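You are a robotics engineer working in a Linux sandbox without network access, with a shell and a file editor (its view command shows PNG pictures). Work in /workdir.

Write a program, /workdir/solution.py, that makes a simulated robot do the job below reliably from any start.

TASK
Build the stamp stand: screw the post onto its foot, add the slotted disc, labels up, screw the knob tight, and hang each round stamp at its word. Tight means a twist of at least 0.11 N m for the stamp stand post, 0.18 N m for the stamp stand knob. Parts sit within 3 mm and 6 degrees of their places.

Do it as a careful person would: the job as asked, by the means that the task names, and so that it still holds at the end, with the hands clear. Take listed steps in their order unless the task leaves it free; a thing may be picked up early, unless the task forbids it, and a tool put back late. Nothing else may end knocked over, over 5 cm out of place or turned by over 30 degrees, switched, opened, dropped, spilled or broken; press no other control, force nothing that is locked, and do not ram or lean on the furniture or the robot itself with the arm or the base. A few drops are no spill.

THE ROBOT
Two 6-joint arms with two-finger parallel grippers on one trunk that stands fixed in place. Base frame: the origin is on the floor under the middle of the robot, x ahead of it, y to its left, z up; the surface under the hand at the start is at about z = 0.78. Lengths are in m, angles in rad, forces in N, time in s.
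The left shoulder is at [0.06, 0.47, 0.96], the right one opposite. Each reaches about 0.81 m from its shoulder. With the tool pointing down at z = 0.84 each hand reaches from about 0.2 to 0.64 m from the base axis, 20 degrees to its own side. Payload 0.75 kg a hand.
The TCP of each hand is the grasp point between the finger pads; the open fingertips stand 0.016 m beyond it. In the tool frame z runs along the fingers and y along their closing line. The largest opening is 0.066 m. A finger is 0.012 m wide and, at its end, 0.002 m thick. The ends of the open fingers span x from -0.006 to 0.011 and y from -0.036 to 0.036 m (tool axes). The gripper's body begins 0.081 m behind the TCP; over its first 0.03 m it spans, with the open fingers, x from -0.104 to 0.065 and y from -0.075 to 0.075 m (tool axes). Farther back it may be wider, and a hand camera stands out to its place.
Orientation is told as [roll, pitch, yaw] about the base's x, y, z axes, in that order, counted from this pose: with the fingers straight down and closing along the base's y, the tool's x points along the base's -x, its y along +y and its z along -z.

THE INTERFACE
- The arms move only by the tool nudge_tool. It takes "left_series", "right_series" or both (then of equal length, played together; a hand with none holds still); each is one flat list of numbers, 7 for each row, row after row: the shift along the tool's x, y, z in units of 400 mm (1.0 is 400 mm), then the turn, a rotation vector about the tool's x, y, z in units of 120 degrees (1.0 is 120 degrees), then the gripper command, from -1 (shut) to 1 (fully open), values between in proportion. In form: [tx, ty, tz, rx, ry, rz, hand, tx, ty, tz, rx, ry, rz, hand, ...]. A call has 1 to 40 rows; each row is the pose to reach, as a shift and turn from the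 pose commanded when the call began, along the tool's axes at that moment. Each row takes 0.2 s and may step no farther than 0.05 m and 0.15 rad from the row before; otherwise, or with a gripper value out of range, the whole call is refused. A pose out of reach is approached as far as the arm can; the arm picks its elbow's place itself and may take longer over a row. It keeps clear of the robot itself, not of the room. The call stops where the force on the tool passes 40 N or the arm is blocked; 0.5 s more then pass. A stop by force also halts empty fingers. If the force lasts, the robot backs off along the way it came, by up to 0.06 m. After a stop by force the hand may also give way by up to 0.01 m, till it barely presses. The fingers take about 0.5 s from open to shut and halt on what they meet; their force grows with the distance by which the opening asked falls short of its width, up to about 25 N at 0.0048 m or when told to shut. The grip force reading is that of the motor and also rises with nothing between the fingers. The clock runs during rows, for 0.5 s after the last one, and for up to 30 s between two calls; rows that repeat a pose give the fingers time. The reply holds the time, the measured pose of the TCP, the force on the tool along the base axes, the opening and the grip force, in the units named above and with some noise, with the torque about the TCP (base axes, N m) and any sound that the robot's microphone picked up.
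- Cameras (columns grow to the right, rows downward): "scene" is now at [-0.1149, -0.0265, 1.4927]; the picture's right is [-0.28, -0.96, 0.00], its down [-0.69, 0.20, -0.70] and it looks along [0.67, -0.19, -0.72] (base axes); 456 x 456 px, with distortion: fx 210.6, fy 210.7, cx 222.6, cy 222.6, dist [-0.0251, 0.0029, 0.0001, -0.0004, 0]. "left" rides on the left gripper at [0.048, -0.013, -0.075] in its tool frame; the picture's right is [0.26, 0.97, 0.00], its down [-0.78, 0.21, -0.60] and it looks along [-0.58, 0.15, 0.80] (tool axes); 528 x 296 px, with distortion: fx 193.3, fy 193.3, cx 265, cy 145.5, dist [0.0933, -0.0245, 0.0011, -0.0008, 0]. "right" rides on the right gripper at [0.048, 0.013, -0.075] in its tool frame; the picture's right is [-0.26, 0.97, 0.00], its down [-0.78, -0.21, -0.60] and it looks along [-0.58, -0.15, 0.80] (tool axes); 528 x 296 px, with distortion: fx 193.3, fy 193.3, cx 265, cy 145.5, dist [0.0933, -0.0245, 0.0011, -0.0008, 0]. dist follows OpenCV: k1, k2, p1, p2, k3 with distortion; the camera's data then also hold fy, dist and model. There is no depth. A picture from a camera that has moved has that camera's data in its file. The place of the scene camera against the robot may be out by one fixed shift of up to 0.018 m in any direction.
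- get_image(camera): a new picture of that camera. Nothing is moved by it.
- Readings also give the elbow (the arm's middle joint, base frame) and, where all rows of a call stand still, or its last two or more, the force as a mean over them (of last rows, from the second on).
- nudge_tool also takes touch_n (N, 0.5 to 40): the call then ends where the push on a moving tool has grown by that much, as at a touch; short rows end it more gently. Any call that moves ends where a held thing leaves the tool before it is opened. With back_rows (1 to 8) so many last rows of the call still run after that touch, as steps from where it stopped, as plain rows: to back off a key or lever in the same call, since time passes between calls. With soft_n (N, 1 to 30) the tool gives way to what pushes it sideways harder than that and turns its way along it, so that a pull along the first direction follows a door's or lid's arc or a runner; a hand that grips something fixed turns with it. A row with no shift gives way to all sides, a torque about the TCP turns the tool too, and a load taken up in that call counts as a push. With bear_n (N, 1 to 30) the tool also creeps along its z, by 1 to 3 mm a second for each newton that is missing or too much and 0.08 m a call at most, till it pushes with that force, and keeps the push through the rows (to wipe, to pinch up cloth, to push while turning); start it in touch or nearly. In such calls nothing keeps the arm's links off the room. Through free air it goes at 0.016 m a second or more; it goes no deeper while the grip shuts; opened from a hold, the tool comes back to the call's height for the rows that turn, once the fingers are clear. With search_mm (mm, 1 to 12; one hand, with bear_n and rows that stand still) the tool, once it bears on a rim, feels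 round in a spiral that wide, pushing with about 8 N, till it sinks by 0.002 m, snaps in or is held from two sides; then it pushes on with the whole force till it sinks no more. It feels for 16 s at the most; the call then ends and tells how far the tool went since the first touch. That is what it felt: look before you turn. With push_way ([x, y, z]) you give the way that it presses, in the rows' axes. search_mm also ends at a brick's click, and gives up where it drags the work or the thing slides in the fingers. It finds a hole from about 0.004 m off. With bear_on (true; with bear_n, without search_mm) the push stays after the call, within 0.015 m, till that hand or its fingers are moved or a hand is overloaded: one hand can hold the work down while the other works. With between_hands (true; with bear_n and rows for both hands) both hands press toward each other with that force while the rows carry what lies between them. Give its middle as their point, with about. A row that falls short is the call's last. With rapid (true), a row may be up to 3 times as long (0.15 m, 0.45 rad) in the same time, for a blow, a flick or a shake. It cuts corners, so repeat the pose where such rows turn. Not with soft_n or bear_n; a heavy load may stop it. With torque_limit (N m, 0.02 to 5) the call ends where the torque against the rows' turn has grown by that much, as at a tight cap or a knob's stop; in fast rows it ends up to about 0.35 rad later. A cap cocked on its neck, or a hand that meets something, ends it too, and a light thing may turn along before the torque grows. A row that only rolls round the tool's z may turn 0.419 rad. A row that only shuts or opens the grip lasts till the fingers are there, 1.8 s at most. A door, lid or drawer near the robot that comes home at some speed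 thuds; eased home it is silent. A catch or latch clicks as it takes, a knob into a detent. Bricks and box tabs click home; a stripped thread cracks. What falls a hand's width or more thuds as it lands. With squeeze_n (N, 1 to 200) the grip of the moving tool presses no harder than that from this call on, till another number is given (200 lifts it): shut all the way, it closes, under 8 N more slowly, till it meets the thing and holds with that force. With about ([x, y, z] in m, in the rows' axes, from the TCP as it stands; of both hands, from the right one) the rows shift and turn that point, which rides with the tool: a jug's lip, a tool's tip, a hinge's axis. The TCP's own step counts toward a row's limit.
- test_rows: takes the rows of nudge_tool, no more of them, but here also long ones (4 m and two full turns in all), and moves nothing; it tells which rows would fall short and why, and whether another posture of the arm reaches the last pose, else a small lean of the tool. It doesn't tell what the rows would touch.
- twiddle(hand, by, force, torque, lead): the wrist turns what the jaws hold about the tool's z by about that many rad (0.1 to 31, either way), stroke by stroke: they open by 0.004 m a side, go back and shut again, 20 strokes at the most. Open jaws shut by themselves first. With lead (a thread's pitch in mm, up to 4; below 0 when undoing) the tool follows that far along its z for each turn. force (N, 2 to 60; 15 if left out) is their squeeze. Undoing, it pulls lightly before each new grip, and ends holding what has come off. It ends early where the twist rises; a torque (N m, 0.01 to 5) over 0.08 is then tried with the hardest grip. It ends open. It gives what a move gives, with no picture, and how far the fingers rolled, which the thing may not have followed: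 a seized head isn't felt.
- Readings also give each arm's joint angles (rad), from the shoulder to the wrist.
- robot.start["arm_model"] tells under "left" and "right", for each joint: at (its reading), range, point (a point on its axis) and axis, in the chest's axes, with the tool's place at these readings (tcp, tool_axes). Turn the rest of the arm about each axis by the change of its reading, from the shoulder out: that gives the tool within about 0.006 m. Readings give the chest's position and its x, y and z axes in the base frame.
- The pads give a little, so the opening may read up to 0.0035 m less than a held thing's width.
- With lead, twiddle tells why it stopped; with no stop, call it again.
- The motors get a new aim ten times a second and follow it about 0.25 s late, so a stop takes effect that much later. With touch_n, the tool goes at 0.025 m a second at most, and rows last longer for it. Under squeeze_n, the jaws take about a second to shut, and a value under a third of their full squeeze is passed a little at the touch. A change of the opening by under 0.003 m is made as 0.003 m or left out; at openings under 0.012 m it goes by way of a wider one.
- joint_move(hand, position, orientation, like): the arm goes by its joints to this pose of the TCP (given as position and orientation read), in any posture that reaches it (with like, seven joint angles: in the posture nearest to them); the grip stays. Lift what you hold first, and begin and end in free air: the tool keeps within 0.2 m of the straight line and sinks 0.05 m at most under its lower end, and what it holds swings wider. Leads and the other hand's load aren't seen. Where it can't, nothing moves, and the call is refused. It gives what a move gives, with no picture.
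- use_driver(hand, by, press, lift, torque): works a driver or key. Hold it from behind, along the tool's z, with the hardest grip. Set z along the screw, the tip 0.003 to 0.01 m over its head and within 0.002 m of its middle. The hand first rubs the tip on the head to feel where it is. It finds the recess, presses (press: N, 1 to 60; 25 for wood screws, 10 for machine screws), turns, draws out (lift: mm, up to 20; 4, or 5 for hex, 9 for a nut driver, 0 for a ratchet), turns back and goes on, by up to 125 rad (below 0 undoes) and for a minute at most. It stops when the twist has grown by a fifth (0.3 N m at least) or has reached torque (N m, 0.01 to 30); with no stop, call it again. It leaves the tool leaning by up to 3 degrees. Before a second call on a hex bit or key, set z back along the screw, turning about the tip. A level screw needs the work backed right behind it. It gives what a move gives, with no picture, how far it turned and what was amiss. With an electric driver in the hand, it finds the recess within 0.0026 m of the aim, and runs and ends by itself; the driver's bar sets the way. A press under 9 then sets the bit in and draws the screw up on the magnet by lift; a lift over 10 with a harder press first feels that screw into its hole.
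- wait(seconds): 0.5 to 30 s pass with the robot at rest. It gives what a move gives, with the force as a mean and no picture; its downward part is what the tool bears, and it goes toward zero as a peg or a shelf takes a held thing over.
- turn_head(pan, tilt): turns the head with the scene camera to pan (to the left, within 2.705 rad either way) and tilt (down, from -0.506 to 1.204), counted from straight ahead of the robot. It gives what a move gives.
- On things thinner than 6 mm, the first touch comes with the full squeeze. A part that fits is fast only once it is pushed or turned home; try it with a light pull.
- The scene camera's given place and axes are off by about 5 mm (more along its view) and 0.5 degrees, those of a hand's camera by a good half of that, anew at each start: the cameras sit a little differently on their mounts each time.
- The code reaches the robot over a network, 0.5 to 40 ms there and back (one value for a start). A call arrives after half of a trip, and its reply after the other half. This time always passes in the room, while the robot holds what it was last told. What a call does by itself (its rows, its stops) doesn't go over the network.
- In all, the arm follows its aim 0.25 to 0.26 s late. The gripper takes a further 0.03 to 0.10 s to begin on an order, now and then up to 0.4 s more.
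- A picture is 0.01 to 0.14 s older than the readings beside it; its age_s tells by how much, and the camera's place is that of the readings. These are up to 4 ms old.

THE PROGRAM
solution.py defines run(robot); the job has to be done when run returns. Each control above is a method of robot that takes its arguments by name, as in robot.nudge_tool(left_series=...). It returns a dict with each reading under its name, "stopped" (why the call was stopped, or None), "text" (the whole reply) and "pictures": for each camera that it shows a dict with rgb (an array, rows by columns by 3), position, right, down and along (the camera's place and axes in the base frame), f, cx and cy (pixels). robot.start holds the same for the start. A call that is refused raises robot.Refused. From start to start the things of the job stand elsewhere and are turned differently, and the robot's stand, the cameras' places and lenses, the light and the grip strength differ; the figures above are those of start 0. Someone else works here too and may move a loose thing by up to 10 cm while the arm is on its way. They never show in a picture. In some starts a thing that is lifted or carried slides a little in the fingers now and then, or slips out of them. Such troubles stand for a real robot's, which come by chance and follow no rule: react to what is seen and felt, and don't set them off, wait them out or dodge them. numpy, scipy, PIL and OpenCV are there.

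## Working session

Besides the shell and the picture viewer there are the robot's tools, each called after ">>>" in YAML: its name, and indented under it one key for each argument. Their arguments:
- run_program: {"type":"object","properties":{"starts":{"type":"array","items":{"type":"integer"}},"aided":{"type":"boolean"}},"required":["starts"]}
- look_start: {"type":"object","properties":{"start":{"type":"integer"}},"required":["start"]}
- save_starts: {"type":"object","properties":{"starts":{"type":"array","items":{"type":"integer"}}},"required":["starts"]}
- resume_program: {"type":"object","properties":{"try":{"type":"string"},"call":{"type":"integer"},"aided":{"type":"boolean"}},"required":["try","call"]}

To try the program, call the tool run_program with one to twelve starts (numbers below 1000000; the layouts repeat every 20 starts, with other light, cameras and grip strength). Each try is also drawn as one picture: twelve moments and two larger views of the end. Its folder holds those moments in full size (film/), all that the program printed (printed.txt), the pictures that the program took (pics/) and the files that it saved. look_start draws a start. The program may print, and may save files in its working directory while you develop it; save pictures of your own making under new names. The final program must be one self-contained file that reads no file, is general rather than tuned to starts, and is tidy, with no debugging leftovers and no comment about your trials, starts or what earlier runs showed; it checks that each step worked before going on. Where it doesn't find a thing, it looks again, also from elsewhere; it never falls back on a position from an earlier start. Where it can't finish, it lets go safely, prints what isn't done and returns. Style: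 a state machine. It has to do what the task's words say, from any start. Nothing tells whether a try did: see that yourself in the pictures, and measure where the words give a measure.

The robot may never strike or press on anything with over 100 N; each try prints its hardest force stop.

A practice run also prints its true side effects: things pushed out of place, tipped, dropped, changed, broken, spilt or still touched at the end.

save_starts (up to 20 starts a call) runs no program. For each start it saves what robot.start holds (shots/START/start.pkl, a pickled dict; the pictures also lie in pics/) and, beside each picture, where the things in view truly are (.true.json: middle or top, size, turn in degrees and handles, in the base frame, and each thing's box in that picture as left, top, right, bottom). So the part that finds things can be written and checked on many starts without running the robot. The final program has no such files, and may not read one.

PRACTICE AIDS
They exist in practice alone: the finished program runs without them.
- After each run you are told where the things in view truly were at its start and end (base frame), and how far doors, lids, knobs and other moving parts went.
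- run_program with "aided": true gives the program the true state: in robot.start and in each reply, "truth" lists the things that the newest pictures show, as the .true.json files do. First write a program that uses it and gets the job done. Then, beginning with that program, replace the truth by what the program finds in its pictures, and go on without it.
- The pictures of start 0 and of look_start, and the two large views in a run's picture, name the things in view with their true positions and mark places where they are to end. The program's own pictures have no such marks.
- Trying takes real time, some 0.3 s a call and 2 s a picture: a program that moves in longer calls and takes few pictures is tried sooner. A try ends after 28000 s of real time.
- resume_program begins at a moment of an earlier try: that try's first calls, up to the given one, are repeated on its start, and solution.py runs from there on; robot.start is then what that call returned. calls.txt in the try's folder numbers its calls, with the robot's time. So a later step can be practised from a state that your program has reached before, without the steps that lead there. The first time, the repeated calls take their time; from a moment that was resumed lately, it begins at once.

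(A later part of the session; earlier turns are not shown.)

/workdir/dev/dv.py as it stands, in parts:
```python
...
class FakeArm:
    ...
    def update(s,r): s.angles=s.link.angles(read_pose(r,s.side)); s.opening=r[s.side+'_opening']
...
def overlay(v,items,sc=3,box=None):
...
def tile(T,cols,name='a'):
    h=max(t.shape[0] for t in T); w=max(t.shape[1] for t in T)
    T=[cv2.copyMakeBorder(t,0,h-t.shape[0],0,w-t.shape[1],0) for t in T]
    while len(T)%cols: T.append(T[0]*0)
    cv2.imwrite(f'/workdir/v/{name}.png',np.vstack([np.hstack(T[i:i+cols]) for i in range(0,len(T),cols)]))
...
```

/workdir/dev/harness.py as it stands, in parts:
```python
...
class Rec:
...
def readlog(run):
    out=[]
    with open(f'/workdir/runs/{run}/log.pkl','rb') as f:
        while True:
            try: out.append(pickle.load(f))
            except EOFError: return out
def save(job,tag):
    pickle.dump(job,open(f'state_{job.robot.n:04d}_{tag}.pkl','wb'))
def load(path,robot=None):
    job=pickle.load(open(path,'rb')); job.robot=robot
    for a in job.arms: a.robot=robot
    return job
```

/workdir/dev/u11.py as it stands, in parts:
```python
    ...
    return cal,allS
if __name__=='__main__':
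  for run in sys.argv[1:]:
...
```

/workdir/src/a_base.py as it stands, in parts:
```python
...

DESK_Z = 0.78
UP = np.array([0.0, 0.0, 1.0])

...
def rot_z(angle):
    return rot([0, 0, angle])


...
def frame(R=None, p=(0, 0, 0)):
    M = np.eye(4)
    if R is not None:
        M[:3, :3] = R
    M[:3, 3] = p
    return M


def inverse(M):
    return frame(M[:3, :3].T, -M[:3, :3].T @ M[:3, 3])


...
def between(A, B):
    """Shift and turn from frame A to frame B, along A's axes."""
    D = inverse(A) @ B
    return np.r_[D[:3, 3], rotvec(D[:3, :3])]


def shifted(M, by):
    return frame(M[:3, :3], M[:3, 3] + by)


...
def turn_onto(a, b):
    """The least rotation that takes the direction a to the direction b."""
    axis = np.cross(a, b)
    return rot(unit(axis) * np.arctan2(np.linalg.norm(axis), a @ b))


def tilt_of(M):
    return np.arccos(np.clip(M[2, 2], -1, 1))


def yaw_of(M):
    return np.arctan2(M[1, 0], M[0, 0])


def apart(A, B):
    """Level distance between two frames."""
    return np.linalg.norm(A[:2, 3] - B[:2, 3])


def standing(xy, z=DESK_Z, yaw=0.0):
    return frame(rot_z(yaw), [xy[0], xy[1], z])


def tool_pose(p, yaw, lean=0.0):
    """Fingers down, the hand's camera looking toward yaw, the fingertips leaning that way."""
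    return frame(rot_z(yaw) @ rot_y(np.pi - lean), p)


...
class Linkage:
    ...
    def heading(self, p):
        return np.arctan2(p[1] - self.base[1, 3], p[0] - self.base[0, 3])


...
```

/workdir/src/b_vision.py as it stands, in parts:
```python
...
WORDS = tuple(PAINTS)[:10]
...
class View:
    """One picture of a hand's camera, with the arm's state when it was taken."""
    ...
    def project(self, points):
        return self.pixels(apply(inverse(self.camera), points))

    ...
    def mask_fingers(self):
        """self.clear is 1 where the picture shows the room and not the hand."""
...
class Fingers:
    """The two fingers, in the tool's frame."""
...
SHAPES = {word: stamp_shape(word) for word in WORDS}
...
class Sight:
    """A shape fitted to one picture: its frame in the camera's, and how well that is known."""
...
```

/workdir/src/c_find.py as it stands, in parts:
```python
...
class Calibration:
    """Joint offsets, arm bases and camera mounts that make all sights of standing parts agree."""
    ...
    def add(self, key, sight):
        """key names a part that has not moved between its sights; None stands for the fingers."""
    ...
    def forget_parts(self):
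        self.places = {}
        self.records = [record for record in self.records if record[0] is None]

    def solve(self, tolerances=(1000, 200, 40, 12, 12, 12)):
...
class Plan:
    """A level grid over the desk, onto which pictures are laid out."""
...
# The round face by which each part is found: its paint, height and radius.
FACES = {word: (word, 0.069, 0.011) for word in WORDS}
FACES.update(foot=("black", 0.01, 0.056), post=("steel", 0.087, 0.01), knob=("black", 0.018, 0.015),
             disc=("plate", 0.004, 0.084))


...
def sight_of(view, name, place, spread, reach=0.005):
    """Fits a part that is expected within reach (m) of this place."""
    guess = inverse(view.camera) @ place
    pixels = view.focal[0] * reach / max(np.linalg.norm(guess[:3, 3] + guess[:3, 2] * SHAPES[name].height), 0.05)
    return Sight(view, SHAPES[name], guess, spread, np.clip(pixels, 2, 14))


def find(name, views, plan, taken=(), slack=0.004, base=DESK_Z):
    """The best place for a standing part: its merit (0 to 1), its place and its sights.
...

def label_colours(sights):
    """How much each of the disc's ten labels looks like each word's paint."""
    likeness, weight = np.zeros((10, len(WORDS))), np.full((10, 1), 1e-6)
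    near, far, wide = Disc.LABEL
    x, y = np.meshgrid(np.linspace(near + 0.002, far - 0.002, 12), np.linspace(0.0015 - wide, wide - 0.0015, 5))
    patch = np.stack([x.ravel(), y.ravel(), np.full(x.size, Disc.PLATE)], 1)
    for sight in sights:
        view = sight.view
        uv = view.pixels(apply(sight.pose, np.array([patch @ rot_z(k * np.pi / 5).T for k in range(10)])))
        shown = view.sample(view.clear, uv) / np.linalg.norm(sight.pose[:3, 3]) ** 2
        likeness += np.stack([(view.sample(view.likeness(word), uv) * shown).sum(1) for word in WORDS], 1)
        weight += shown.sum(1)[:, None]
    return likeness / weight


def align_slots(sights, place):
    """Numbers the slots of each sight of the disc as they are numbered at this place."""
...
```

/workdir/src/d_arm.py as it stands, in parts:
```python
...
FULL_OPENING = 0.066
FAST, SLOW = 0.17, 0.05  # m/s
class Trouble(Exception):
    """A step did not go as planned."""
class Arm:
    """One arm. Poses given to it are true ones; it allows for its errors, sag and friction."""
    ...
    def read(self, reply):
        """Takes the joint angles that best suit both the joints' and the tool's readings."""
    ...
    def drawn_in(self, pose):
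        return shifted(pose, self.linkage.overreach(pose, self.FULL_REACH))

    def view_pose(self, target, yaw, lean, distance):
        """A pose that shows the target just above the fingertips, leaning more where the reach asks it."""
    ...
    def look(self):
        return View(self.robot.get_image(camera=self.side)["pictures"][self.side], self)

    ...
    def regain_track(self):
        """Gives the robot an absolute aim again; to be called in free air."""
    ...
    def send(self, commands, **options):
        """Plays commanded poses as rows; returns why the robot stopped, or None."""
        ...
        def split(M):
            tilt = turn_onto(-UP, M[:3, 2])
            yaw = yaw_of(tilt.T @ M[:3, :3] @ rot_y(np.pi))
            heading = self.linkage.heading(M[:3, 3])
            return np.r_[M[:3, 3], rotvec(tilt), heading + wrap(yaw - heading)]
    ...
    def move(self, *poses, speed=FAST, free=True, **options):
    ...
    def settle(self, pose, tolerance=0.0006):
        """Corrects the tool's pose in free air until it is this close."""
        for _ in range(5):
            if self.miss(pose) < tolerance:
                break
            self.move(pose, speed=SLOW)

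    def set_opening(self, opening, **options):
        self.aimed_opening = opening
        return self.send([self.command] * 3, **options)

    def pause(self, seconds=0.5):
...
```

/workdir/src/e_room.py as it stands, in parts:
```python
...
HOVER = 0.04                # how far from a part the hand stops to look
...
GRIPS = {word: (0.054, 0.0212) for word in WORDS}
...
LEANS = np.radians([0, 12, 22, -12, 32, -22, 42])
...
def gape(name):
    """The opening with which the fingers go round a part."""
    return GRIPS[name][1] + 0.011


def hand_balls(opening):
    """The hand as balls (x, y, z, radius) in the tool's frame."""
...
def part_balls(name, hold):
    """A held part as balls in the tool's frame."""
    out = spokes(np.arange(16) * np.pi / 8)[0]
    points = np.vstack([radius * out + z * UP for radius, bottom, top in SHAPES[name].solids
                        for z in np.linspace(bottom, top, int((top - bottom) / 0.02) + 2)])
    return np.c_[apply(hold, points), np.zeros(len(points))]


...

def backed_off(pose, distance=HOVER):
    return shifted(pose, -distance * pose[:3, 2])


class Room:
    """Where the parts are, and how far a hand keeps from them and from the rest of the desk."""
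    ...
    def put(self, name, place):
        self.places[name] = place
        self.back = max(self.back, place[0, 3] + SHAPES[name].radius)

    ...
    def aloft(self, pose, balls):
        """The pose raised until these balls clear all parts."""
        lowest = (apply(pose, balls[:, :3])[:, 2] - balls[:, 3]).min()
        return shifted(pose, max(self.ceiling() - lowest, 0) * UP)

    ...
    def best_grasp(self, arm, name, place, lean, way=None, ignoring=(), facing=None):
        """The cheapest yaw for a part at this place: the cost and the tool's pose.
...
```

```bash
cd /workdir; cat > src/f_bench.py <<'E'
from e_room import *  # BUILD
# ---------------------------------------------------------------- looking and handling

# Views of the desk: the place looked at (x, y), and the hand's yaw and lean in degrees.
SURVEY = {
    "left": ((0.25, -0.1, 0, -10), (0.4, 0.0, 0, -10), (0.4, 0.05, 30, -10), (0.55, 0.05, 90, -10),
             (0.4, 0.1, 60, -10), (0.4, 0.08, 10, 20), (0.25, 0.2, -90, -10), (0.35, 0.2, -120, -10)),
    "right": ((0.4, -0.45, -120, -10), (0.45, -0.4, -90, -10), (0.55, -0.05, -90, -10), (0.45, -0.4, -60, -10),
              (0.4, -0.45, -30, -10), (0.4, -0.25, -30, -10), (0.25, -0.1, 0, -10), (0.35, -0.25, 30, 20),
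              (0.4, -0.3, 60, -10), (0.35, -0.35, 120, -10), (0.4, -0.35, 150, -10), (0.4, -0.25, 150, -10),
              (0.4, -0.15, 150, -10)),
}
PARKED = {"left": tool_pose((0.27, 0.36, 1.05), -0.4), "right": tool_pose((0.28, -0.48, 1.05), 0.0)}
CLOSE_UP = [0.005, 0.005, 0.0015, 0.01, 0.01, 0.05]
IN_HAND = [0.003, 0.003, 0.003, 0.03, 0.06, 0.05]


class Lost(Trouble):
    """A part is not where it was."""

    def __init__(self, name):
        super().__init__(f"the {name} is not where it was")
        self.name = name


class Bench:
    """Both arms at the desk: finding parts, picking them up and setting them down."""

    def __init__(self, robot):
        self.left, self.right = self.arms = Arm(robot, "left"), Arm(robot, "right")
        self.room = Room()
        self.area = []  # places where parts have stood; the desk between them is free to use

    def balls(self, arm):
        hand = hand_balls(max(arm.opening, arm.aimed_opening))
        return np.vstack([hand, part_balls(arm.held, arm.hold)]) if arm.held else hand

    def park(self, arm):
        if apart(arm.pose, PARKED[arm.side]) > 0.03:
            arm.regain_track()
            arm.move(self.room.aloft(arm.pose, self.balls(arm)), PARKED[arm.side])

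    def travel(self, arm, pose):
        """Goes up clear of all parts, across and down to the pose, the other arm out of the way."""
        self.park(self.left if arm is self.right else self.right)
        arm.regain_track()
        ends = [self.room.aloft(end, self.balls(arm)) for end in (arm.pose, pose)]
        arm.move(*ends, pose)

    def views(self, arm, outlooks, distance=0.28):
        found = []
        arm.aimed_opening = FULL_OPENING
        for x, y, yaw, lean in outlooks:
            pose = arm.view_pose(np.array([x, y, DESK_Z + 0.03]), np.radians(yaw), np.radians(lean), distance)
            if pose is not None:
                self.travel(arm, pose)
                found.append(arm.look())
        return found

    def calibrate(self, views):
        """Finds the arms' errors from the fingers and from parts that several views show."""
        calibration = Calibration(self.arms)
        for arm in self.arms:
            sights = [Sight(view, Fingers(view.opening), inverse(arm.mount), [0.004] * 3 + [0.005] * 3, 20)
                      for view in views if view.arm is arm]
            for sight in sorted(sights, key=lambda sight: -sight.support)[:3]:
                calibration.add(None, sight)
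        calibration.solve()
        for view in views:
            view.mask_fingers()
        for names, slack in ((("disc", "foot", *WORDS[:8]), 0.025), (tuple(FACES), 0.004)):
            calibration.forget_parts()
            for name, (place, sights) in find_all(names, views, slack).items():
                calibration.places[name] = place
                for sight in sights:
                    calibration.add(name, sight)
            calibration.solve()
        return calibration.places

    def note(self, name, place):
        self.room.put(name, place)
        self.area.append(place[:2, 3])

    def locate(self, view, name, reach=0.005):
        """Corrects an upright part's place from a picture taken near it."""
        sight = sight_of(view, name, self.room.places[name], CLOSE_UP, reach)
        log("locate", name, sight, self.room.places[name])  # BUILD
        if sight.support < 0.45:
            raise Lost(name)
        self.room.places[name] = frame(rot_z(yaw_of(sight.place)), sight.place[:3, 3])
        return self.room.places[name]

    def look_at_held(self, arm):
        """Measures how the part lies in the fingers; returns the picture."""
        view = arm.look()
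        sight = Sight(view, SHAPES[arm.held], inverse(arm.mount) @ arm.hold, IN_HAND, 8)
        log("held", arm.held, sight, arm.pose @ arm.hold)  # BUILD
        if sight.support > 0.4:
            arm.hold = arm.mount @ sight.pose
        return view

    def pick(self, arm, name, pose):
        """Grips the part as planned, wherever it has shifted to, and lifts it a little."""
        offset = pose[:3, 3] - self.room.places[name][:3, 3]
        arm.aimed_opening = gape(name)
        self.travel(arm, backed_off(pose))
        pose = frame(pose[:3, :3], self.locate(arm.look(), name)[:3, 3] + offset)
        arm.move(backed_off(pose, HOVER / 2), pose, speed=SLOW)
        place = self.locate(arm.look(), name, 0.003)
        pose = frame(pose[:3, :3], place[:3, 3] + offset)
        arm.settle(pose, 0.0012)
        log("grip", name, between(pose, arm.pose) * 1000)  # BUILD
        arm.set_opening(0.0)
        log("opening", arm.opening, arm.reply[arm.side + "_finger_force"])  # BUILD
        if not -0.005 < arm.opening - GRIPS[name][1] < 0.002:
            raise Lost(name)
        if name != "disc":
            place = standing(place[:2, 3], place[2, 3], yaw_of(pose) + np.pi)
        arm.held, arm.hold = name, inverse(arm.pose) @ place
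        arm.hold[1, 3] = 0.0
        del self.room.places[name]
        arm.move(shifted(pose, 0.004 * UP), backed_off(pose), speed=SLOW)

    def let_go(self, arm):
        """Opens the fingers and draws them back along themselves."""
        name = arm.held
        self.room.places[name] = arm.pose @ arm.hold
        arm.set_opening(gape(name))
        arm.held = None
        arm.back_off(HOVER)

    def set_down(self, arm, spot, pose):
        """Stands the held part at the spot, the hand turned as in this pose."""
        name = arm.held
        self.travel(arm, backed_off(pose))
        self.look_at_held(arm)
        pose = upright_hand(pose, arm.hold, spot)
        arm.move(shifted(pose, 0.005 * UP), speed=SLOW)
        arm.move(shifted(pose, -0.001 * UP), speed=SLOW, free=False)
        self.let_go(arm)
        self.room.places[name] = spot
        self.locate(arm.look(), name)

    def free_spots(self, name, away_from_stand):
        """Places between the parts where this part could stand, the nearest first."""
        hull = cv2.convexHull(np.float32(self.area))
        here, spots = self.room.places[name], []
        for xy in Plan().xy[::7, ::7].reshape(-1, 2):
            if cv2.pointPolygonTest(hull, tuple(xy), False) >= 0:
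                spot = standing(xy)
                gap = min(apart(spot, place) - SHAPES[other].radius
                          for other, place in self.room.places.items() if other != name)
                if gap > SHAPES[name].radius + 0.018 and apart(spot, self.room.places["foot"]) > away_from_stand:
                    spots.append(spot)
        return sorted(spots, key=lambda spot: apart(spot, here))

    def shift(self, name, arms, away_from_stand=0.0):
        """One of the arms moves the part to where the right hand can take it from straight above."""
        best, options = (np.inf,), []
        for spot in self.free_spots(name, away_from_stand):
            cost = self.room.best_grasp(self.right, name, spot, 0.0)[0]
            if cost < np.inf and len(options) < 40:
                options.append((cost + 2 * apart(spot, self.room.places[name]), spot))
        for arm in arms:
            for lean in LEANS:
                first, pose = self.room.best_grasp(arm, name, self.room.places[name], lean)
                for second, spot in sorted(options, key=lambda option: option[0]):
                    cost = lean_cost(lean) + first + second
                    if cost < best[0]:
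                        third, end = self.room.best_grasp(arm, name, spot, lean)
                        best = min(best, (cost + third, arm, pose, spot, end), key=lambda option: option[0])
        if best[0] == np.inf:
            raise Trouble(f"no way to move the {name}")
        _, arm, pose, spot, end = best
        log("shift", name, arm.side, best[0], spot[:2, 3], np.degrees(tilt_of(pose)))  # BUILD
        self.pick(arm, name, pose)
        self.set_down(arm, spot, end)
E
python3 - <<'E'
s=open('/workdir/src/e_room.py').read()
s=s.replace('''def backed_off(''','''def lean_cost(lean):
    return 1.5 * abs(lean) + 3 * lean ** 2 + 0.2 * (lean < 0)


def upright_hand(pose, hold, place):
    """The pose, corrected so that the held part stands upright at the place."""
    R = turn_onto((pose @ hold)[:3, 2], UP) @ pose[:3, :3]
    return frame(R, place[:3, 3] - R @ hold[:3, 3])


def backed_off(''')
open('/workdir/src/e_room.py','w').write(s)
s=open('/workdir/src/c_find.py').read()
s=s.replace('''FACES = {word: (word, 0.069, 0.011) for word in WORDS}
FACES.update(foot=("black", 0.01, 0.056), post=("steel", 0.087, 0.01), knob=("black", 0.018, 0.015),
             disc=("plate", 0.004, 0.084))
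''','''FACES = {"disc": ("plate", 0.004, 0.084), "foot": ("black", 0.01, 0.056),
         **{word: (word, 0.069, 0.011) for word in WORDS},
         "post": ("steel", 0.087, 0.01), "knob": ("black", 0.018, 0.015)}
''')
s=s.replace('''def label_colours(''','''def find_all(names, views, slack=0.004, known=None):
    """The place and the sights of each of these parts that shows, apart from the known parts."""
    plan, found = Plan(), {}
    taken = [(place[:2, 3], SHAPES[name].radius + 0.008) for name, place in (known or {}).items()]
    for name in names:
        merit, place, sights = find(name, views, plan, taken, slack)
        log("find", name, round(merit, 2), len(sights))  # BUILD
        if merit > 0.4:
            if name == "disc":
                align_slots(sights, place)
            found[name] = place, sights
            taken.append((place[:2, 3], SHAPES[name].radius + 0.008))
    return found


def label_colours(''')
s=s.rstrip()+'\n'
open('/workdir/src/c_find.py','w').write(s)
s=open('/workdir/src/d_arm.py').read()
s=s.replace('''        return self.send([self.command] * 3, **options)
''','''        return self.send([self.command], **options)

    def back_off(self, distance):
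        """Draws the tool straight back, also where the robot's aim is only roughly known."""
        goal = shifted(self.pose, -distance * self.pose[:3, 2])
        if self.tracking:
            self.move(goal, speed=SLOW * 1.5)
        else:
            step = self.drawn_in(goal)[:3, 3] - self.pose[:3, 3]
            self.send([shifted(self.command, step * share) for share in (0.15, 0.4, 0.7, 1, 1)])
''')
open('/workdir/src/d_arm.py','w').write(s)
s=open('/workdir/src/a_base.py').read()
s=s.replace('''DESK_Z = 0.78
''','''from devlog import log  # BUILD

DESK_Z = 0.78
''')
open('/workdir/src/a_base.py','w').write(s)
E
cat > src/devlog.py <<'E'
"dev only"
import numpy as np
STATE={'f':None,'robot':None}
def log(*a):
    if STATE['f'] is None: return
    out=[]
    for i,x in enumerate(a):
        if hasattr(x,'support'):
            from a_base import between
            out.append('sup %.2f n %d'%(x.support,x.count)); 
            if i+1<len(a) and np.shape(a[i+1])==(4,4): out.append('d '+str((between(a[i+1],x.place)*1000).round(1))+' at '+str((x.place[:3,3]*1000).round(1))); break
        elif isinstance(x,float): out.append('%.4g'%x)
        else: out.append(str(x))
    r=STATE['robot']; print('[%d %.0f]'%(r.n,r.t) if r else '',*out,file=STATE['f'],flush=True)
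E
cat > src/g_job.py <<'E'
from f_bench import *  # BUILD
STUD_TOP = 0.0343
class Job:
    def __init__(self, robot):
        self.robot = robot
        self.bench = Bench(robot)
        self.room, self.arms = self.bench.room, self.bench.arms

    def survey(self):
        views = [view for arm in self.arms for view in self.bench.views(arm, SURVEY[arm.side])]
        for name, place in self.bench.calibrate(views).items():
            self.bench.note(name, place)

    def fetch(self, name):
        arm = self.bench.right
        cost, pose = self.room.best_grasp(arm, name, self.room.places[name], 0.0)
        if cost > 3:
            self.bench.shift(name, self.arms)
            cost, pose = self.room.best_grasp(arm, name, self.room.places[name], 0.0)
        self.bench.pick(arm, name, pose)

    def post_over(self):
        arm = self.bench.right
        foot = self.room.places["foot"]
        pose = upright_hand(tool_pose((0, 0, 0), arm.linkage.heading(foot[:3, 3])), arm.hold, shifted(foot, (STUD_TOP + 0.012) * UP))
        self.bench.travel(arm, pose)
        for gap in (0.004, 0.003):
            foot = self.bench.locate(self.bench.look_at_held(arm), "foot")
            pose = upright_hand(pose, arm.hold, shifted(foot, (STUD_TOP + gap) * UP))
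            arm.move(pose, speed=SLOW)
            arm.settle(pose)
            log("miss", between(pose, arm.pose) * 1000, arm.hold[:3, 3] * 1000)
E
cat > solution.py <<'E'
import sys; sys.path.insert(0,'/workdir/dev')
from harness import *
import devlog
from g_job import *
def run(robot):
    robot=Rec(robot); devlog.STATE.update(f=open('dev.txt','w'),robot=robot)
    job=Job(robot)
    try:
        job.survey(); save(job,'surveyed')
        job.fetch('post'); save(job,'post')
        job.post_over(); save(job,'over')
    except Exception: print(traceback.format_exc())
    print('t',robot.t,robot.n)
E
python3 -c "
import sys; sys.path.insert(0,'src'); import g_job"
```

```text
(no output)
```

>>> run_program:
  starts: [0,1,12]
  aided: true

```text
start 0: the program ran to its end; ended at 144 s after 79 calls; force stops 0; side effects: ss post is still touched; picture: runs/008_start0/film.png
truly, at the start (base frame, m): stamp stand foot middle [0.334, -0.17, 0.797], turned 91.0 degrees; slotted disc middle [0.351, -0.49, 0.79], turned -37.0 degrees; void stamp middle [0.305, -0.077, 0.814], turned -112.0 degrees; rush stamp middle [0.382, -0.266, 0.814], turned -115.0 degrees; due stamp middle [0.387, 0.038, 0.814], turned -161.0 degrees; posted stamp middle [0.268, -0.319, 0.814], turned -77.0 degrees; sent stamp middle [0.383, -0.026, 0.814], turned -148.0 degrees; copy stamp middle [0.46, -0.331, 0.814], turned -96.0 degrees; audit stamp middle [0.268, 0.042, 0.814], turned -114.0 degrees; draft stamp middle [0.366, -0.321, 0.814], turned -105.0 degrees; final stamp middle [0.309, -0.013, 0.814], turned -56.0 degrees; credit stamp middle [0.328, 0.072, 0.814], turned 27.0 degrees; stamp stand post middle [0.356, 0.121, 0.838], turned -62.0 degrees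; stamp stand knob middle [0.305, 0.129, 0.789], turned -114.0 degrees; rubber stamp middle [0.54, -0.34, 0.817], turned -90.0 degrees; rubber stamp middle [0.54, -0.26, 0.817], turned -94.0 degrees
truly, at the end (base frame, m): stamp stand foot middle [0.334, -0.17, 0.797], turned 91.0 degrees; slotted disc middle [0.351, -0.49, 0.79], turned -37.0 degrees; void stamp middle [0.305, -0.077, 0.814], turned -112.0 degrees; rush stamp middle [0.382, -0.266, 0.814], turned -115.0 degrees; due stamp middle [0.387, 0.038, 0.814], turned -161.0 degrees; posted stamp middle [0.268, -0.319, 0.814], turned -77.0 degrees; sent stamp middle [0.383, -0.026, 0.814], turned -148.0 degrees; copy stamp middle [0.46, -0.331, 0.814], turned -96.0 degrees; audit stamp middle [0.268, 0.042, 0.814], turned -114.0 degrees; draft stamp middle [0.366, -0.321, 0.814], turned -105.0 degrees; final stamp middle [0.309, -0.013, 0.814], turned -56.0 degrees; credit stamp middle [0.328, 0.072, 0.814], turned 27.0 degrees; stamp stand post middle [0.332, -0.171, 0.878], turned -86.0 degrees; stamp stand knob middle [0.305, 0.129, 0.789], turned -114.0 degrees; rubber stamp middle [0.54, -0.26, 0.817], turned -94.0 degrees; rubber stamp middle [0.54, -0.34, 0.817], turned -90.0 degrees
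truly, parts that move: seal embosser lever turns from 0 (shut) to 50 (open) degrees: -0 at the start, -0 to -0 on the way, -0 at the end; badge slot punch lever turns from 0 (shut) to 50 (open) degrees: -0 at the start, -0 to -0 on the way, -0 at the end; postal scale tare key slides from 0 (shut) to 2 (open) mm: -0 at the start, -0 to -0 on the way, -0 at the end
t 143.9 79

start 1: the program ran to its end; ended at 143 s after 78 calls; force stops 0; side effects: ss post is still touched; picture: runs/008_start1/film.png
truly, at the start (base frame, m): stamp stand foot middle [0.395, -0.201, 0.797], turned -86.0 degrees; slotted disc middle [0.359, -0.538, 0.79], turned 153.0 degrees; void stamp middle [0.255, -0.18, 0.814], turned -66.0 degrees; rush stamp middle [0.4, -0.319, 0.814], turned -72.0 degrees; due stamp middle [0.324, -0.021, 0.814], turned -86.0 degrees; posted stamp middle [0.288, -0.328, 0.814], turned -71.0 degrees; sent stamp middle [0.388, -0.096, 0.814], turned -142.0 degrees; copy stamp middle [0.441, -0.381, 0.814], turned 21.0 degrees; audit stamp middle [0.275, -0.038, 0.814], turned 96.0 degrees; draft stamp middle [0.277, -0.235, 0.814], turned -151.0 degrees; final stamp middle [0.332, -0.096, 0.814], turned -150.0 degrees; credit stamp middle [0.263, 0.022, 0.814], turned 52.0 degrees; stamp stand post middle [0.363, 0.108, 0.838], turned -92.0 degrees; stamp stand knob middle [0.305, 0.105, 0.789], turned -85.0 degrees; rubber stamp middle [0.54, -0.39, 0.817], turned -90.0 degrees; seal embosser lever middle [0.609, -0.04, 0.899], turned to -0.0 degrees (shut 0.0, open 50.0)
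truly, at the end (base frame, m): stamp stand foot middle [0.395, -0.201, 0.797], turned -86.0 degrees; slotted disc middle [0.359, -0.538, 0.79], turned 153.0 degrees; void stamp middle [0.255, -0.18, 0.814], turned -66.0 degrees; rush stamp middle [0.4, -0.319, 0.814], turned -72.0 degrees; due stamp middle [0.324, -0.021, 0.814], turned -86.0 degrees; posted stamp middle [0.288, -0.328, 0.814], turned -71.0 degrees; sent stamp middle [0.388, -0.096, 0.814], turned -142.0 degrees; copy stamp middle [0.441, -0.381, 0.814], turned 21.0 degrees; audit stamp middle [0.275, -0.038, 0.814], turned 96.0 degrees; draft stamp middle [0.277, -0.235, 0.814], turned -151.0 degrees; final stamp middle [0.332, -0.096, 0.814], turned -150.0 degrees; credit stamp middle [0.263, 0.022, 0.814], turned 52.0 degrees; stamp stand post middle [0.396, -0.2, 0.875], turned -127.0 degrees; stamp stand knob middle [0.305, 0.105, 0.789], turned -85.0 degrees; rubber stamp middle [0.54, -0.31, 0.817], turned -94.0 degrees; badge slot punch lever middle [0.619, -0.19, 0.893], turned to -0.0 degrees (shut 0.0, open 50.0)
truly, parts that move: seal embosser lever turns from 0 (shut) to 50 (open) degrees: -0 at the start, -0 to -0 on the way, -0 at the end; badge slot punch lever turns from 0 (shut) to 50 (open) degrees: -0 at the start, -0 to -0 on the way, -0 at the end
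t 142.8 78

start 12: the program ran to its end; ended at 109 s after 59 calls; force stops 0; side effects: ss post is still touched; picture: runs/008_start12/film.png
truly, at the start (base frame, m): stamp stand foot middle [0.366, -0.201, 0.797], turned 107.0 degrees; slotted disc middle [0.363, -0.493, 0.79], turned -138.0 degrees; void stamp middle [0.401, -0.077, 0.814], turned 22.0 degrees; rush stamp middle [0.388, -0.323, 0.814], turned -73.0 degrees; due stamp middle [0.43, 0.07, 0.814], turned -51.0 degrees; posted stamp middle [0.284, -0.326, 0.814], turned -89.0 degrees; sent stamp middle [0.42, -0.023, 0.814], turned -84.0 degrees; copy stamp middle [0.454, -0.34, 0.814], turned -102.0 degrees; audit stamp middle [0.303, 0.082, 0.814], turned -27.0 degrees; draft stamp middle [0.329, -0.323, 0.814], turned -84.0 degrees; final stamp middle [0.251, -0.033, 0.814], turned -99.0 degrees; credit stamp middle [0.3, -0.024, 0.814], turned 13.0 degrees; stamp stand post middle [0.358, -0.019, 0.838], turned -91.0 degrees; stamp stand knob middle [0.43, 0.193, 0.789], turned -11.0 degrees; seal embosser lever middle [0.609, 0.01, 0.899], turned to -0.0 degrees (shut 0.0, open 50.0); seal embosser middle [0.595, 0.01, 0.824], turned -90.0 degrees
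truly, at the end (base frame, m): stamp stand foot middle [0.366, -0.201, 0.797], turned 107.0 degrees; slotted disc middle [0.363, -0.493, 0.79], turned -138.0 degrees; void stamp middle [0.401, -0.077, 0.814], turned 22.0 degrees; rush stamp middle [0.388, -0.323, 0.814], turned -73.0 degrees; due stamp middle [0.43, 0.07, 0.814], turned -51.0 degrees; posted stamp middle [0.284, -0.326, 0.814], turned -89.0 degrees; sent stamp middle [0.42, -0.023, 0.814], turned -84.0 degrees; copy stamp middle [0.454, -0.34, 0.814], turned -102.0 degrees; audit stamp middle [0.303, 0.082, 0.814], turned -27.0 degrees; draft stamp middle [0.329, -0.323, 0.814], turned -84.0 degrees; final stamp middle [0.251, -0.033, 0.814], turned -99.0 degrees; credit stamp middle [0.3, -0.024, 0.814], turned 13.0 degrees; stamp stand post middle [0.365, -0.202, 0.878], turned -106.0 degrees; stamp stand knob middle [0.43, 0.193, 0.789], turned -11.0 degrees; rubber stamp middle [0.54, -0.26, 0.817], turned -94.0 degrees; rubber stamp middle [0.54, -0.34, 0.817], turned -90.0 degrees
truly, parts that move: seal embosser lever turns from 0 (shut) to 50 (open) degrees: -0 at the start, -0 to -0 on the way, -0 at the end; badge slot punch lever turns from 0 (shut) to 50 (open) degrees: -0 at the start, -0 to -0 on the way, -0 at the end
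t 108.5 59
```

```bash
cd /workdir; for s in 0 1 12; do echo == $s; grep -v "find" runs/008_start$s/dev.txt; grep find runs/008_start$s/dev.txt | tail -14 | cut -d' ' -f4- | tr '\n' ';'; echo; done; ls runs/008_start0; tail -8 runs/008_start0/calls.txt | cut -c1-200; python3 - <<'E'
import sys; sys.path.insert(0,'dev')
from harness import *
L=readlog('008_start0'); print(L[-1][3].keys()); r=[x for x in L if x[1]=='get_image'][-1][3]; print(r['truth'][:2]); print(len(L[-1][3].get('truth',[])))
E
rm -f v/a.png; python3 -c "
import cv2,numpy as np,glob
T=[cv2.imread(f) for f in sorted(glob.glob('runs/008_start0/pics/*.png'))[-8:]]
cv2.imwrite('v/a.png',np.vstack([np.hstack(T[i:i+2]) for i in (0,2,4,6)]))"
```

```text
== 0
[46 73] shift post left 0.1946 [0.31 0.03] 180
[49 100] locate post sup 0.48 n 86 d [ 0.5  0.  -1.5 -0.5  1.7 -0.1] at [350.3 119.8 778.5]
[51 102] locate post sup 0.58 n 86 d [ 0.4 -0.5 -1.4  1.2 10.2  0.1] at [350.7 119.3 777. ]
[52 104] grip post [-0.15 -0.04 -0.37 -0.71 -0.72 -1.23]
[53 104] opening 0.019 25.5
[56 110] held post sup 0.62 n 62 d [ 0.5  0.2 -3.2 -5.1 24.2 -0. ] at [316.1  30.8 814.7]
[61 116] locate post sup 0.55 n 86 d [-1.5  0.9 -1.2 -4.5  1.5 -0. ] at [312.5  30.9 778.8]
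[64 125] locate post sup 0.78 n 86 d [-1.   0.9 -2.9 -6.   4.9  0. ] at [311.5  31.9 775.9]
[66 127] locate post sup 0.74 n 84 d [ 0.9 -0.3 -0.1 -4.2 -0.6 -0. ] at [312.3  31.6 775.8]
[67 128] grip post [-0.48 -0.18 -0.29  1.45 -2.07  0.63]
[68 129] opening 0.019 25
[71 136] held post sup 0.77 n 61 d [-0.2  0.9  0.6 15.2  4.5  0. ] at [ 325.5 -170.8  827.1]
[71 136] locate foot sup 0.64 n 86 d [-0.3 -1.   0.5 -2.7  4.6  0. ] at [ 325.  -171.8  780.5]
[74 139] miss [ 0.32 -0.31 -0.03  1.66  1.04 -2.04] [ 1.13  0.93 79.69]
[75 139] held post sup 0.72 n 63 d [ 0.  -0.1 -0.3  0.1  2.2  0. ] at [ 325.1 -172.4  818.5]
[75 139] locate foot sup 0.65 n 84 d [-0.2  0.  -0.2  0.5 -2.6  0. ] at [ 324.8 -171.8  780.3]
[79 144] miss [ 0.29  0.13  0.18 -3.98  0.59 -0.18] [ 1.09  0.87 79.96]
disc 0.87 4;foot 0.83 7;void 0.79 5;rush 0.68 7;due 0.73 5;posted 0.77 5;sent 0.77 5;copy 0.77 4;audit 0.75 5;draft 0.67 6;final 0.76 6;credit 0.7 4;post 0.75 6;knob 0.74 7;
== 1
[46 72] shift post left 0.186 [0.31 0.03] 180
[49 99] locate post sup 0.48 n 86 d [ 1.1 -1.  -1.6 -4.4  4.  -0. ] at [365.6 107.  778.4]
[51 102] locate post sup 0.66 n 82 d [ 0.2 -0.1  1.5 -6.9 -0.8 -0.1] at [365.9 106.9 779.8]
[52 103] grip post [-0.1   0.15 -0.65 -0.96 -0.04 -0.09]
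[53 104] opening 0.019 33.6
[56 110] held post sup 0.46 n 61 d [-0.2 -0.2 -0.3 -3.7 -4.2 -0. ] at [314.7  29.9 819.7]
[61 116] locate post sup 0.54 n 84 d [-0.3  1.3 -1.7  0.3  3.1  0.1] at [313.7  31.3 778.3]
[64 124] locate post sup 0.70 n 84 d [-0.5  2.6 -1.8 -8.8 -6.6  0.2] at [313.1  33.9 776.5]
[66 127] locate post sup 0.62 n 85 d [-0.4 -0.3 -0.1 -8.  -4.8 -0. ] at [312.7  33.6 776.4]
[68 129] grip post [ 0.63  0.08  0.07 -2.87  1.28 -0.53]
[69 130] opening 0.0186 33
[72 137] held post sup 0.65 n 60 d [  0.6  -0.6   0.7 -15.9  -5.1  -0.3] at [ 398.1 -198.   829. ]
[72 137] locate foot sup 0.61 n 102 d [ 0.9  1.7 -0.5 -4.  -0.4 -0.2] at [ 397.6 -197.6  779.5]
[73 138] miss [-0.21  0.24 -0.22  1.84 -1.52 -2.26] [-1.26 -0.58 79.3 ]
[74 138] held post sup 0.63 n 60 d [-0.5  0.2  1.1  0.2 -4.1  0. ] at [ 397.3 -197.5  819.1]
[74 138] locate foot sup 0.64 n 100 d [-0.1 -0.2 -0.6  1.2  7.4  0.1] at [ 397.4 -197.8  778.8]
[78 143] miss [-0.3  -0.1  -0.08 -0.98  0.57 -2.52] [-0.8  -0.4  78.21]
disc 0.79 4;foot 0.75 9;void 0.7 6;rush 0.54 5;due 0.77 7;posted 0.72 7;sent 0.66 5;copy 0.68 5;audit 0.73 7;draft 0.69 7;final 0.72 6;credit 0.73 7;post 0.75 5;knob 0.79 6;
== 12
[48 94] locate post sup 0.78 n 85 d [ 0.5  0.4 -1.7 -3.5  6.2  0.1] at [353.9 -18.7 778.3]
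[50 97] locate post sup 0.78 n 85 d [ 0.2  0.2 -0.7 -0.8  4.4 -0. ] at [354.1 -18.4 777.5]
[50 97] grip post [ 0.85  0.32  0.42 -0.9   1.8   1.44]
[51 98] opening 0.0189 21.9
[54 104] held post sup 0.82 n 61 d [ 0.1 -0.4  0.2 -1.8  6.  -0. ] at [ 363.4 -199.5  827.8]
[54 104] locate foot sup 0.65 n 93 d [-0.1  0.1  0.5  4.1  2.5  0. ] at [ 362.5 -200.2  780.5]
[56 106] miss [-0.03  0.05  0.27  1.74 -0.42  0.92] [-0.75 -0.41 79.38]
[57 106] held post sup 0.74 n 61 d [ 0.1  0.2  0.2  1.1 -2.6  0. ] at [ 362.6 -200.   818.7]
[57 106] locate foot sup 0.61 n 92 d [ 0.2 -0.   0.3  4.4  5.  -0.1] at [ 362.7 -200.1  780.8]
[59 108] miss [ 0.27 -0.29  0.13  2.38  1.12  0.48] [-0.86 -0.25 79.21]
disc 0.88 5;foot 0.87 7;void 0.77 5;rush 0.63 6;due 0.66 6;posted 0.77 5;sent 0.63 5;copy 0.75 4;audit 0.73 5;draft 0.65 5;final 0.63 4;credit 0.71 6;post 0.69 5;knob 0.74 7;
calls.txt
dev.txt
film
film.png
log.pkl
pics
printed.txt
solution.py
state_0046_surveyed.pkl
state_0069_post.pkl
state_0079_over.pkl
72 136.9 s nudge_tool
73 138.1 s nudge_tool
74 139.2 s nudge_tool
75 139.2 s get_image
76 140.5 s nudge_tool
77 141.6 s nudge_tool
78 142.7 s nudge_tool
79 143.9 s nudge_tool
dict_keys(['stopped', 'text', 'time_s', 'left_position', 'left_orientation', 'left_ft_force', 'left_moment', 'left_opening', 'left_finger_force', 'left_joint angles', 'left_elbow', 'right_position', 'right_orientation', 'right_ft_force', 'right_moment', 'right_opening', 'right_finger_force', 'right_joint angles', 'right_elbow', "right joints allow a turn about the tool's z of", 'chest position', 'chest axes', 'head pan, tilt', 'truth', 'pictures'])
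[{'name': 'stamp stand foot', 'centre': [0.334, -0.17, 0.797], 'size': [0.112, 0.112, 0.034], 'yaw': 91.0, 'tilt': 0, 'foot_top_z': [0.78, 0.814]}, {'name': 'slotted disc', 'centre': [0.351, -0.49, 0.79], 'size': [0.168, 0.167, 0.02], 'yaw': -37.0, 'tilt': 0, 'foot_top_z': [0.78, 0.8]}]
16
```

View /workdir/v/a.png

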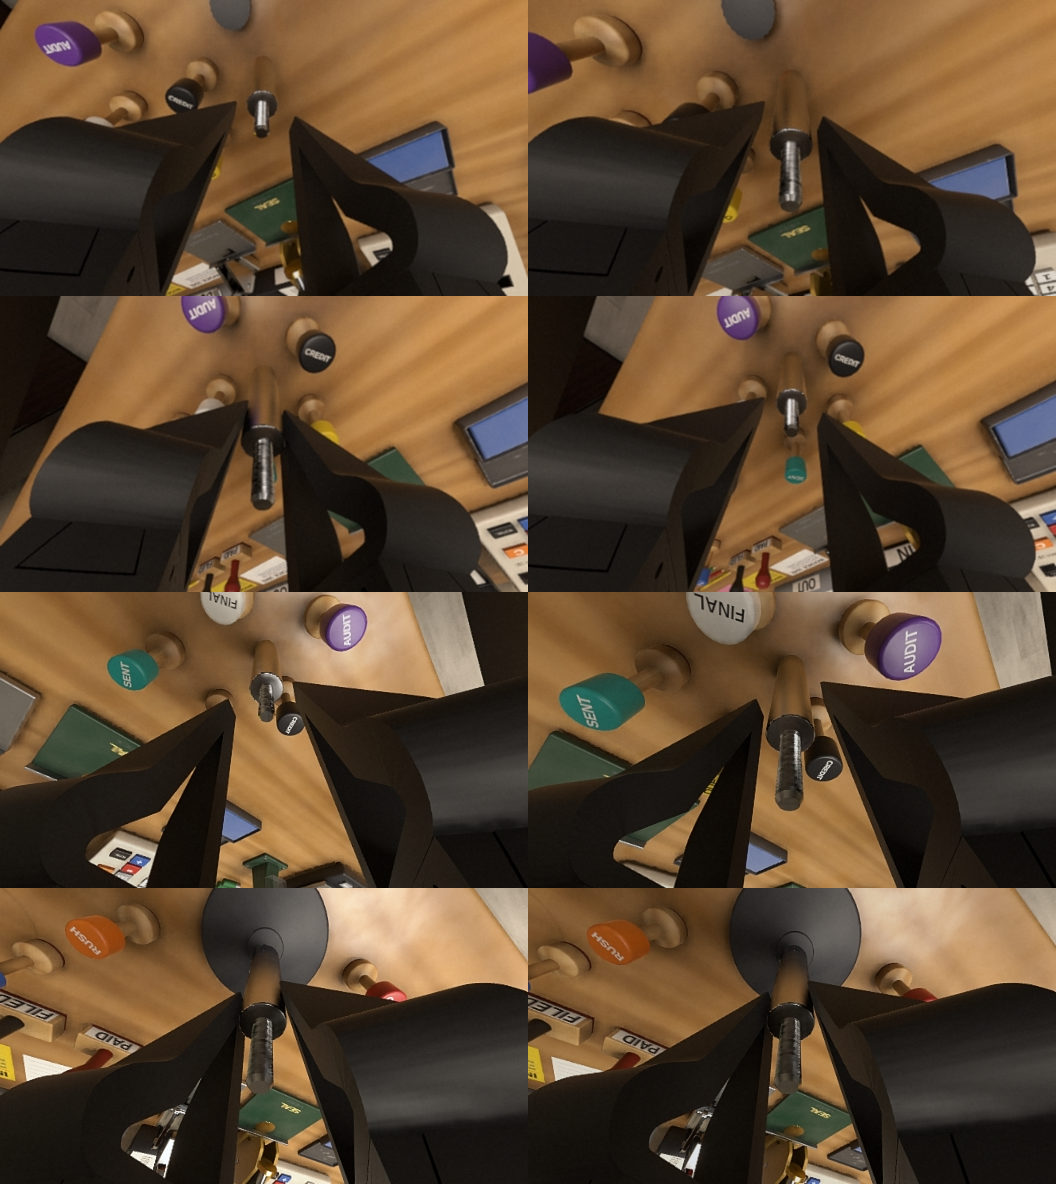

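```bash
cd /workdir/dev; cat u6.py | head -50; cat > u16.py <<'E'
from u11 import *
from g_job import *
def replay(run,tag='surveyed'):
    f=[x for x in sorted(os.listdir(f'/workdir/runs/{run}')) if x.endswith(tag+'.pkl')][0]; job=load(f'/workdir/runs/{run}/{f}'); n0=int(f.split('_')[1])
    A={a.side:a for a in job.arms}; V={}
    for n,name,a,r in readlog(run)[1:]:
        if 'left_position' in r:
            for x in A.values(): x.read(r)
        if name=='get_image': v=View(r['pictures'][a['camera']],A[a['camera']]); v.n=n; v.truth=r.get('truth'); V[n]=v
    return job,V
def at(run,n,key):
    import re
    for l in open(f'/workdir/runs/{run}/dev.txt'):
        if l.startswith(f'[{n} ') and key in l: return np.array([float(x) for x in re.search(r'at \[(.*)\]',l).group(1).split()])/1000
if __name__=='__main__':
  T=[]
  for run,ns in(('008_start0',(51,66,75)),('008_start1',(51,66,74)),('008_start12',(50,57))):
    job,V=replay(run)
    for n in ns:
        p=at(run,n,'post'); s=sight_of(V[n],'post',frame(None,p),CLOSE_UP,.002); c=V[n].project(p[None]+[0,0,.082])[0]
        T.append(overlay(V[n],[s],4,(int(c[0])-32,int(c[1])-85,int(c[0])+32,int(c[1])+85)))
  tile(T,8)
E
rm -f ../v/a.png; python3 u16.py
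```

```text
from u5 import *
from scipy.optimize import least_squares
from scipy.spatial import cKDTree
D=pickle.load(open('D.pkl','rb'))
for w in WORDS:
    h,s,v=PAINTS[w]
    if w not in('rush','final','credit'): PAINTS[w]=(h,s,(0.15,9))
def mk(name,p):
    if name=='stamp': return lambda w: Turned((p[0],p[1],p[2],p[3],None,"top side bottom"),(p[4],p[2],p[5],0,None,"side"),(p[6],p[5],p[7],p[8],w,"top side bottom"))
    if name=='foot': return lambda w: Turned((p[0],0,p[1],p[2],"black","top side bottom"),(p[3],p[1],p[4],0.3,None,"top"),(p[5],p[4],p[6],p[7],None,"top side"))
P={'stamp':np.array([14,2,15,1.5,4.4,50,11,69,1.5]),'foot':np.array([56,11,1.5,16,20,3.9,34,.7])}
def install():
    for w in WORDS: SHAPES[w]=mk('stamp',P['stamp'])(w)
    SHAPES['foot']=mk('foot',P['foot'])(None)
install()
cals=[]
for k,(V,t) in enumerate(D):
    a=V[0].arm; cal=Calibration([a])
    for v in [v for v in V if v.opening>.06][:8:2]:
        S=Sight(v,Fingers(v.opening),inverse(a.mount),[.004]*3+[.005]*3,reach=4)
        if S.support>.7: cal.add(None,S)
    m,p,S=find('disc',V[:24],Plan(),(),.025); cal.pl={n:standing(t[n]) for n in WORDS+(('foot',) if k<2 else ())}; cal.pl['disc']=standing(t['disc'],yaw=np.arctan2(p[1,0],p[0,0])); cals.append(cal)
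for it in range(6):
    obs={'stamp':[],'foot':[]}
    for (V,t),cal in zip(D,cals):
        cal.forget_parts(); cal.places=dict(cal.pl); cal.PART_SPREAD=np.array([1e-5,1e-5,1e-4,1e-4,1e-4,1]) if it<2 else Calibration.PART_SPREAD; S=[]
        for v in V:
            for n,p in cal.pl.items():
                if np.linalg.norm(v.camera[:3,3]-p[:3,3])>.3: continue
                s=sight_of(v,n,p,ROUGH if it<2 else [.002,.002,.002,.006,.006,.1],.01 if it<2 else .003)
                if s.support>.5 and s.shown>.5: cal.add(n,s); S.append((n,s))
        cal.solve(); cal.pl=dict(cal.places); a=cal.arms[0]
        chi={}
        for key,s,sc,rest in cal.records: e=sc@cal.linearise(key,s)[0]+rest; chi.setdefault(key if key not in WORDS else 'stamp',[]).append(e@e)
        print(it,a.offsets*1000,between(a.given_mount,a.mount)*1000,{k:(len(c),round(float(np.median(c)),1)) for k,c in chi.items()})
        if it==5: print({n:(cal.places[n][:2,3]-t[n])*1000 for n in set(n for n,s in S)})
        for n,s in S:
            if n=='disc': continue
            s.pose=inverse(s.view.camera)@cal.places[n]
            if not s.trace(): continue
            tg,st=s.match(3. if it<3 else 2.); obs['foot' if n=='foot' else 'stamp'].append((s,tg[st>.3],s.normals[st>.3],s.points[st>.3]))
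    if it==0: continue
    for name in obs:
        O=sorted(obs[name],key=lambda o:np.linalg.norm(o[0].pose[:3,3]))[:40]
        def res(p):
            sh=mk(name,p)(None); R=[]
            for s,tg,n,pt in O:
                q,al,_,_=sh.edges(inverse(s.pose)[:3,3]); j=cKDTree(q).query(pt)[1]
                uv=s.view.pixels(apply(s.pose,q[j])); tt=unit(s.view.pixels(apply(s.pose,q[j]+1e-4*al[j]))-uv); nn=tt[:,::-1]*[1,-1]; nn*=np.sign((nn*n).sum(1))[:,None]
                R.append(((uv-tg)*nn).sum(1))
```

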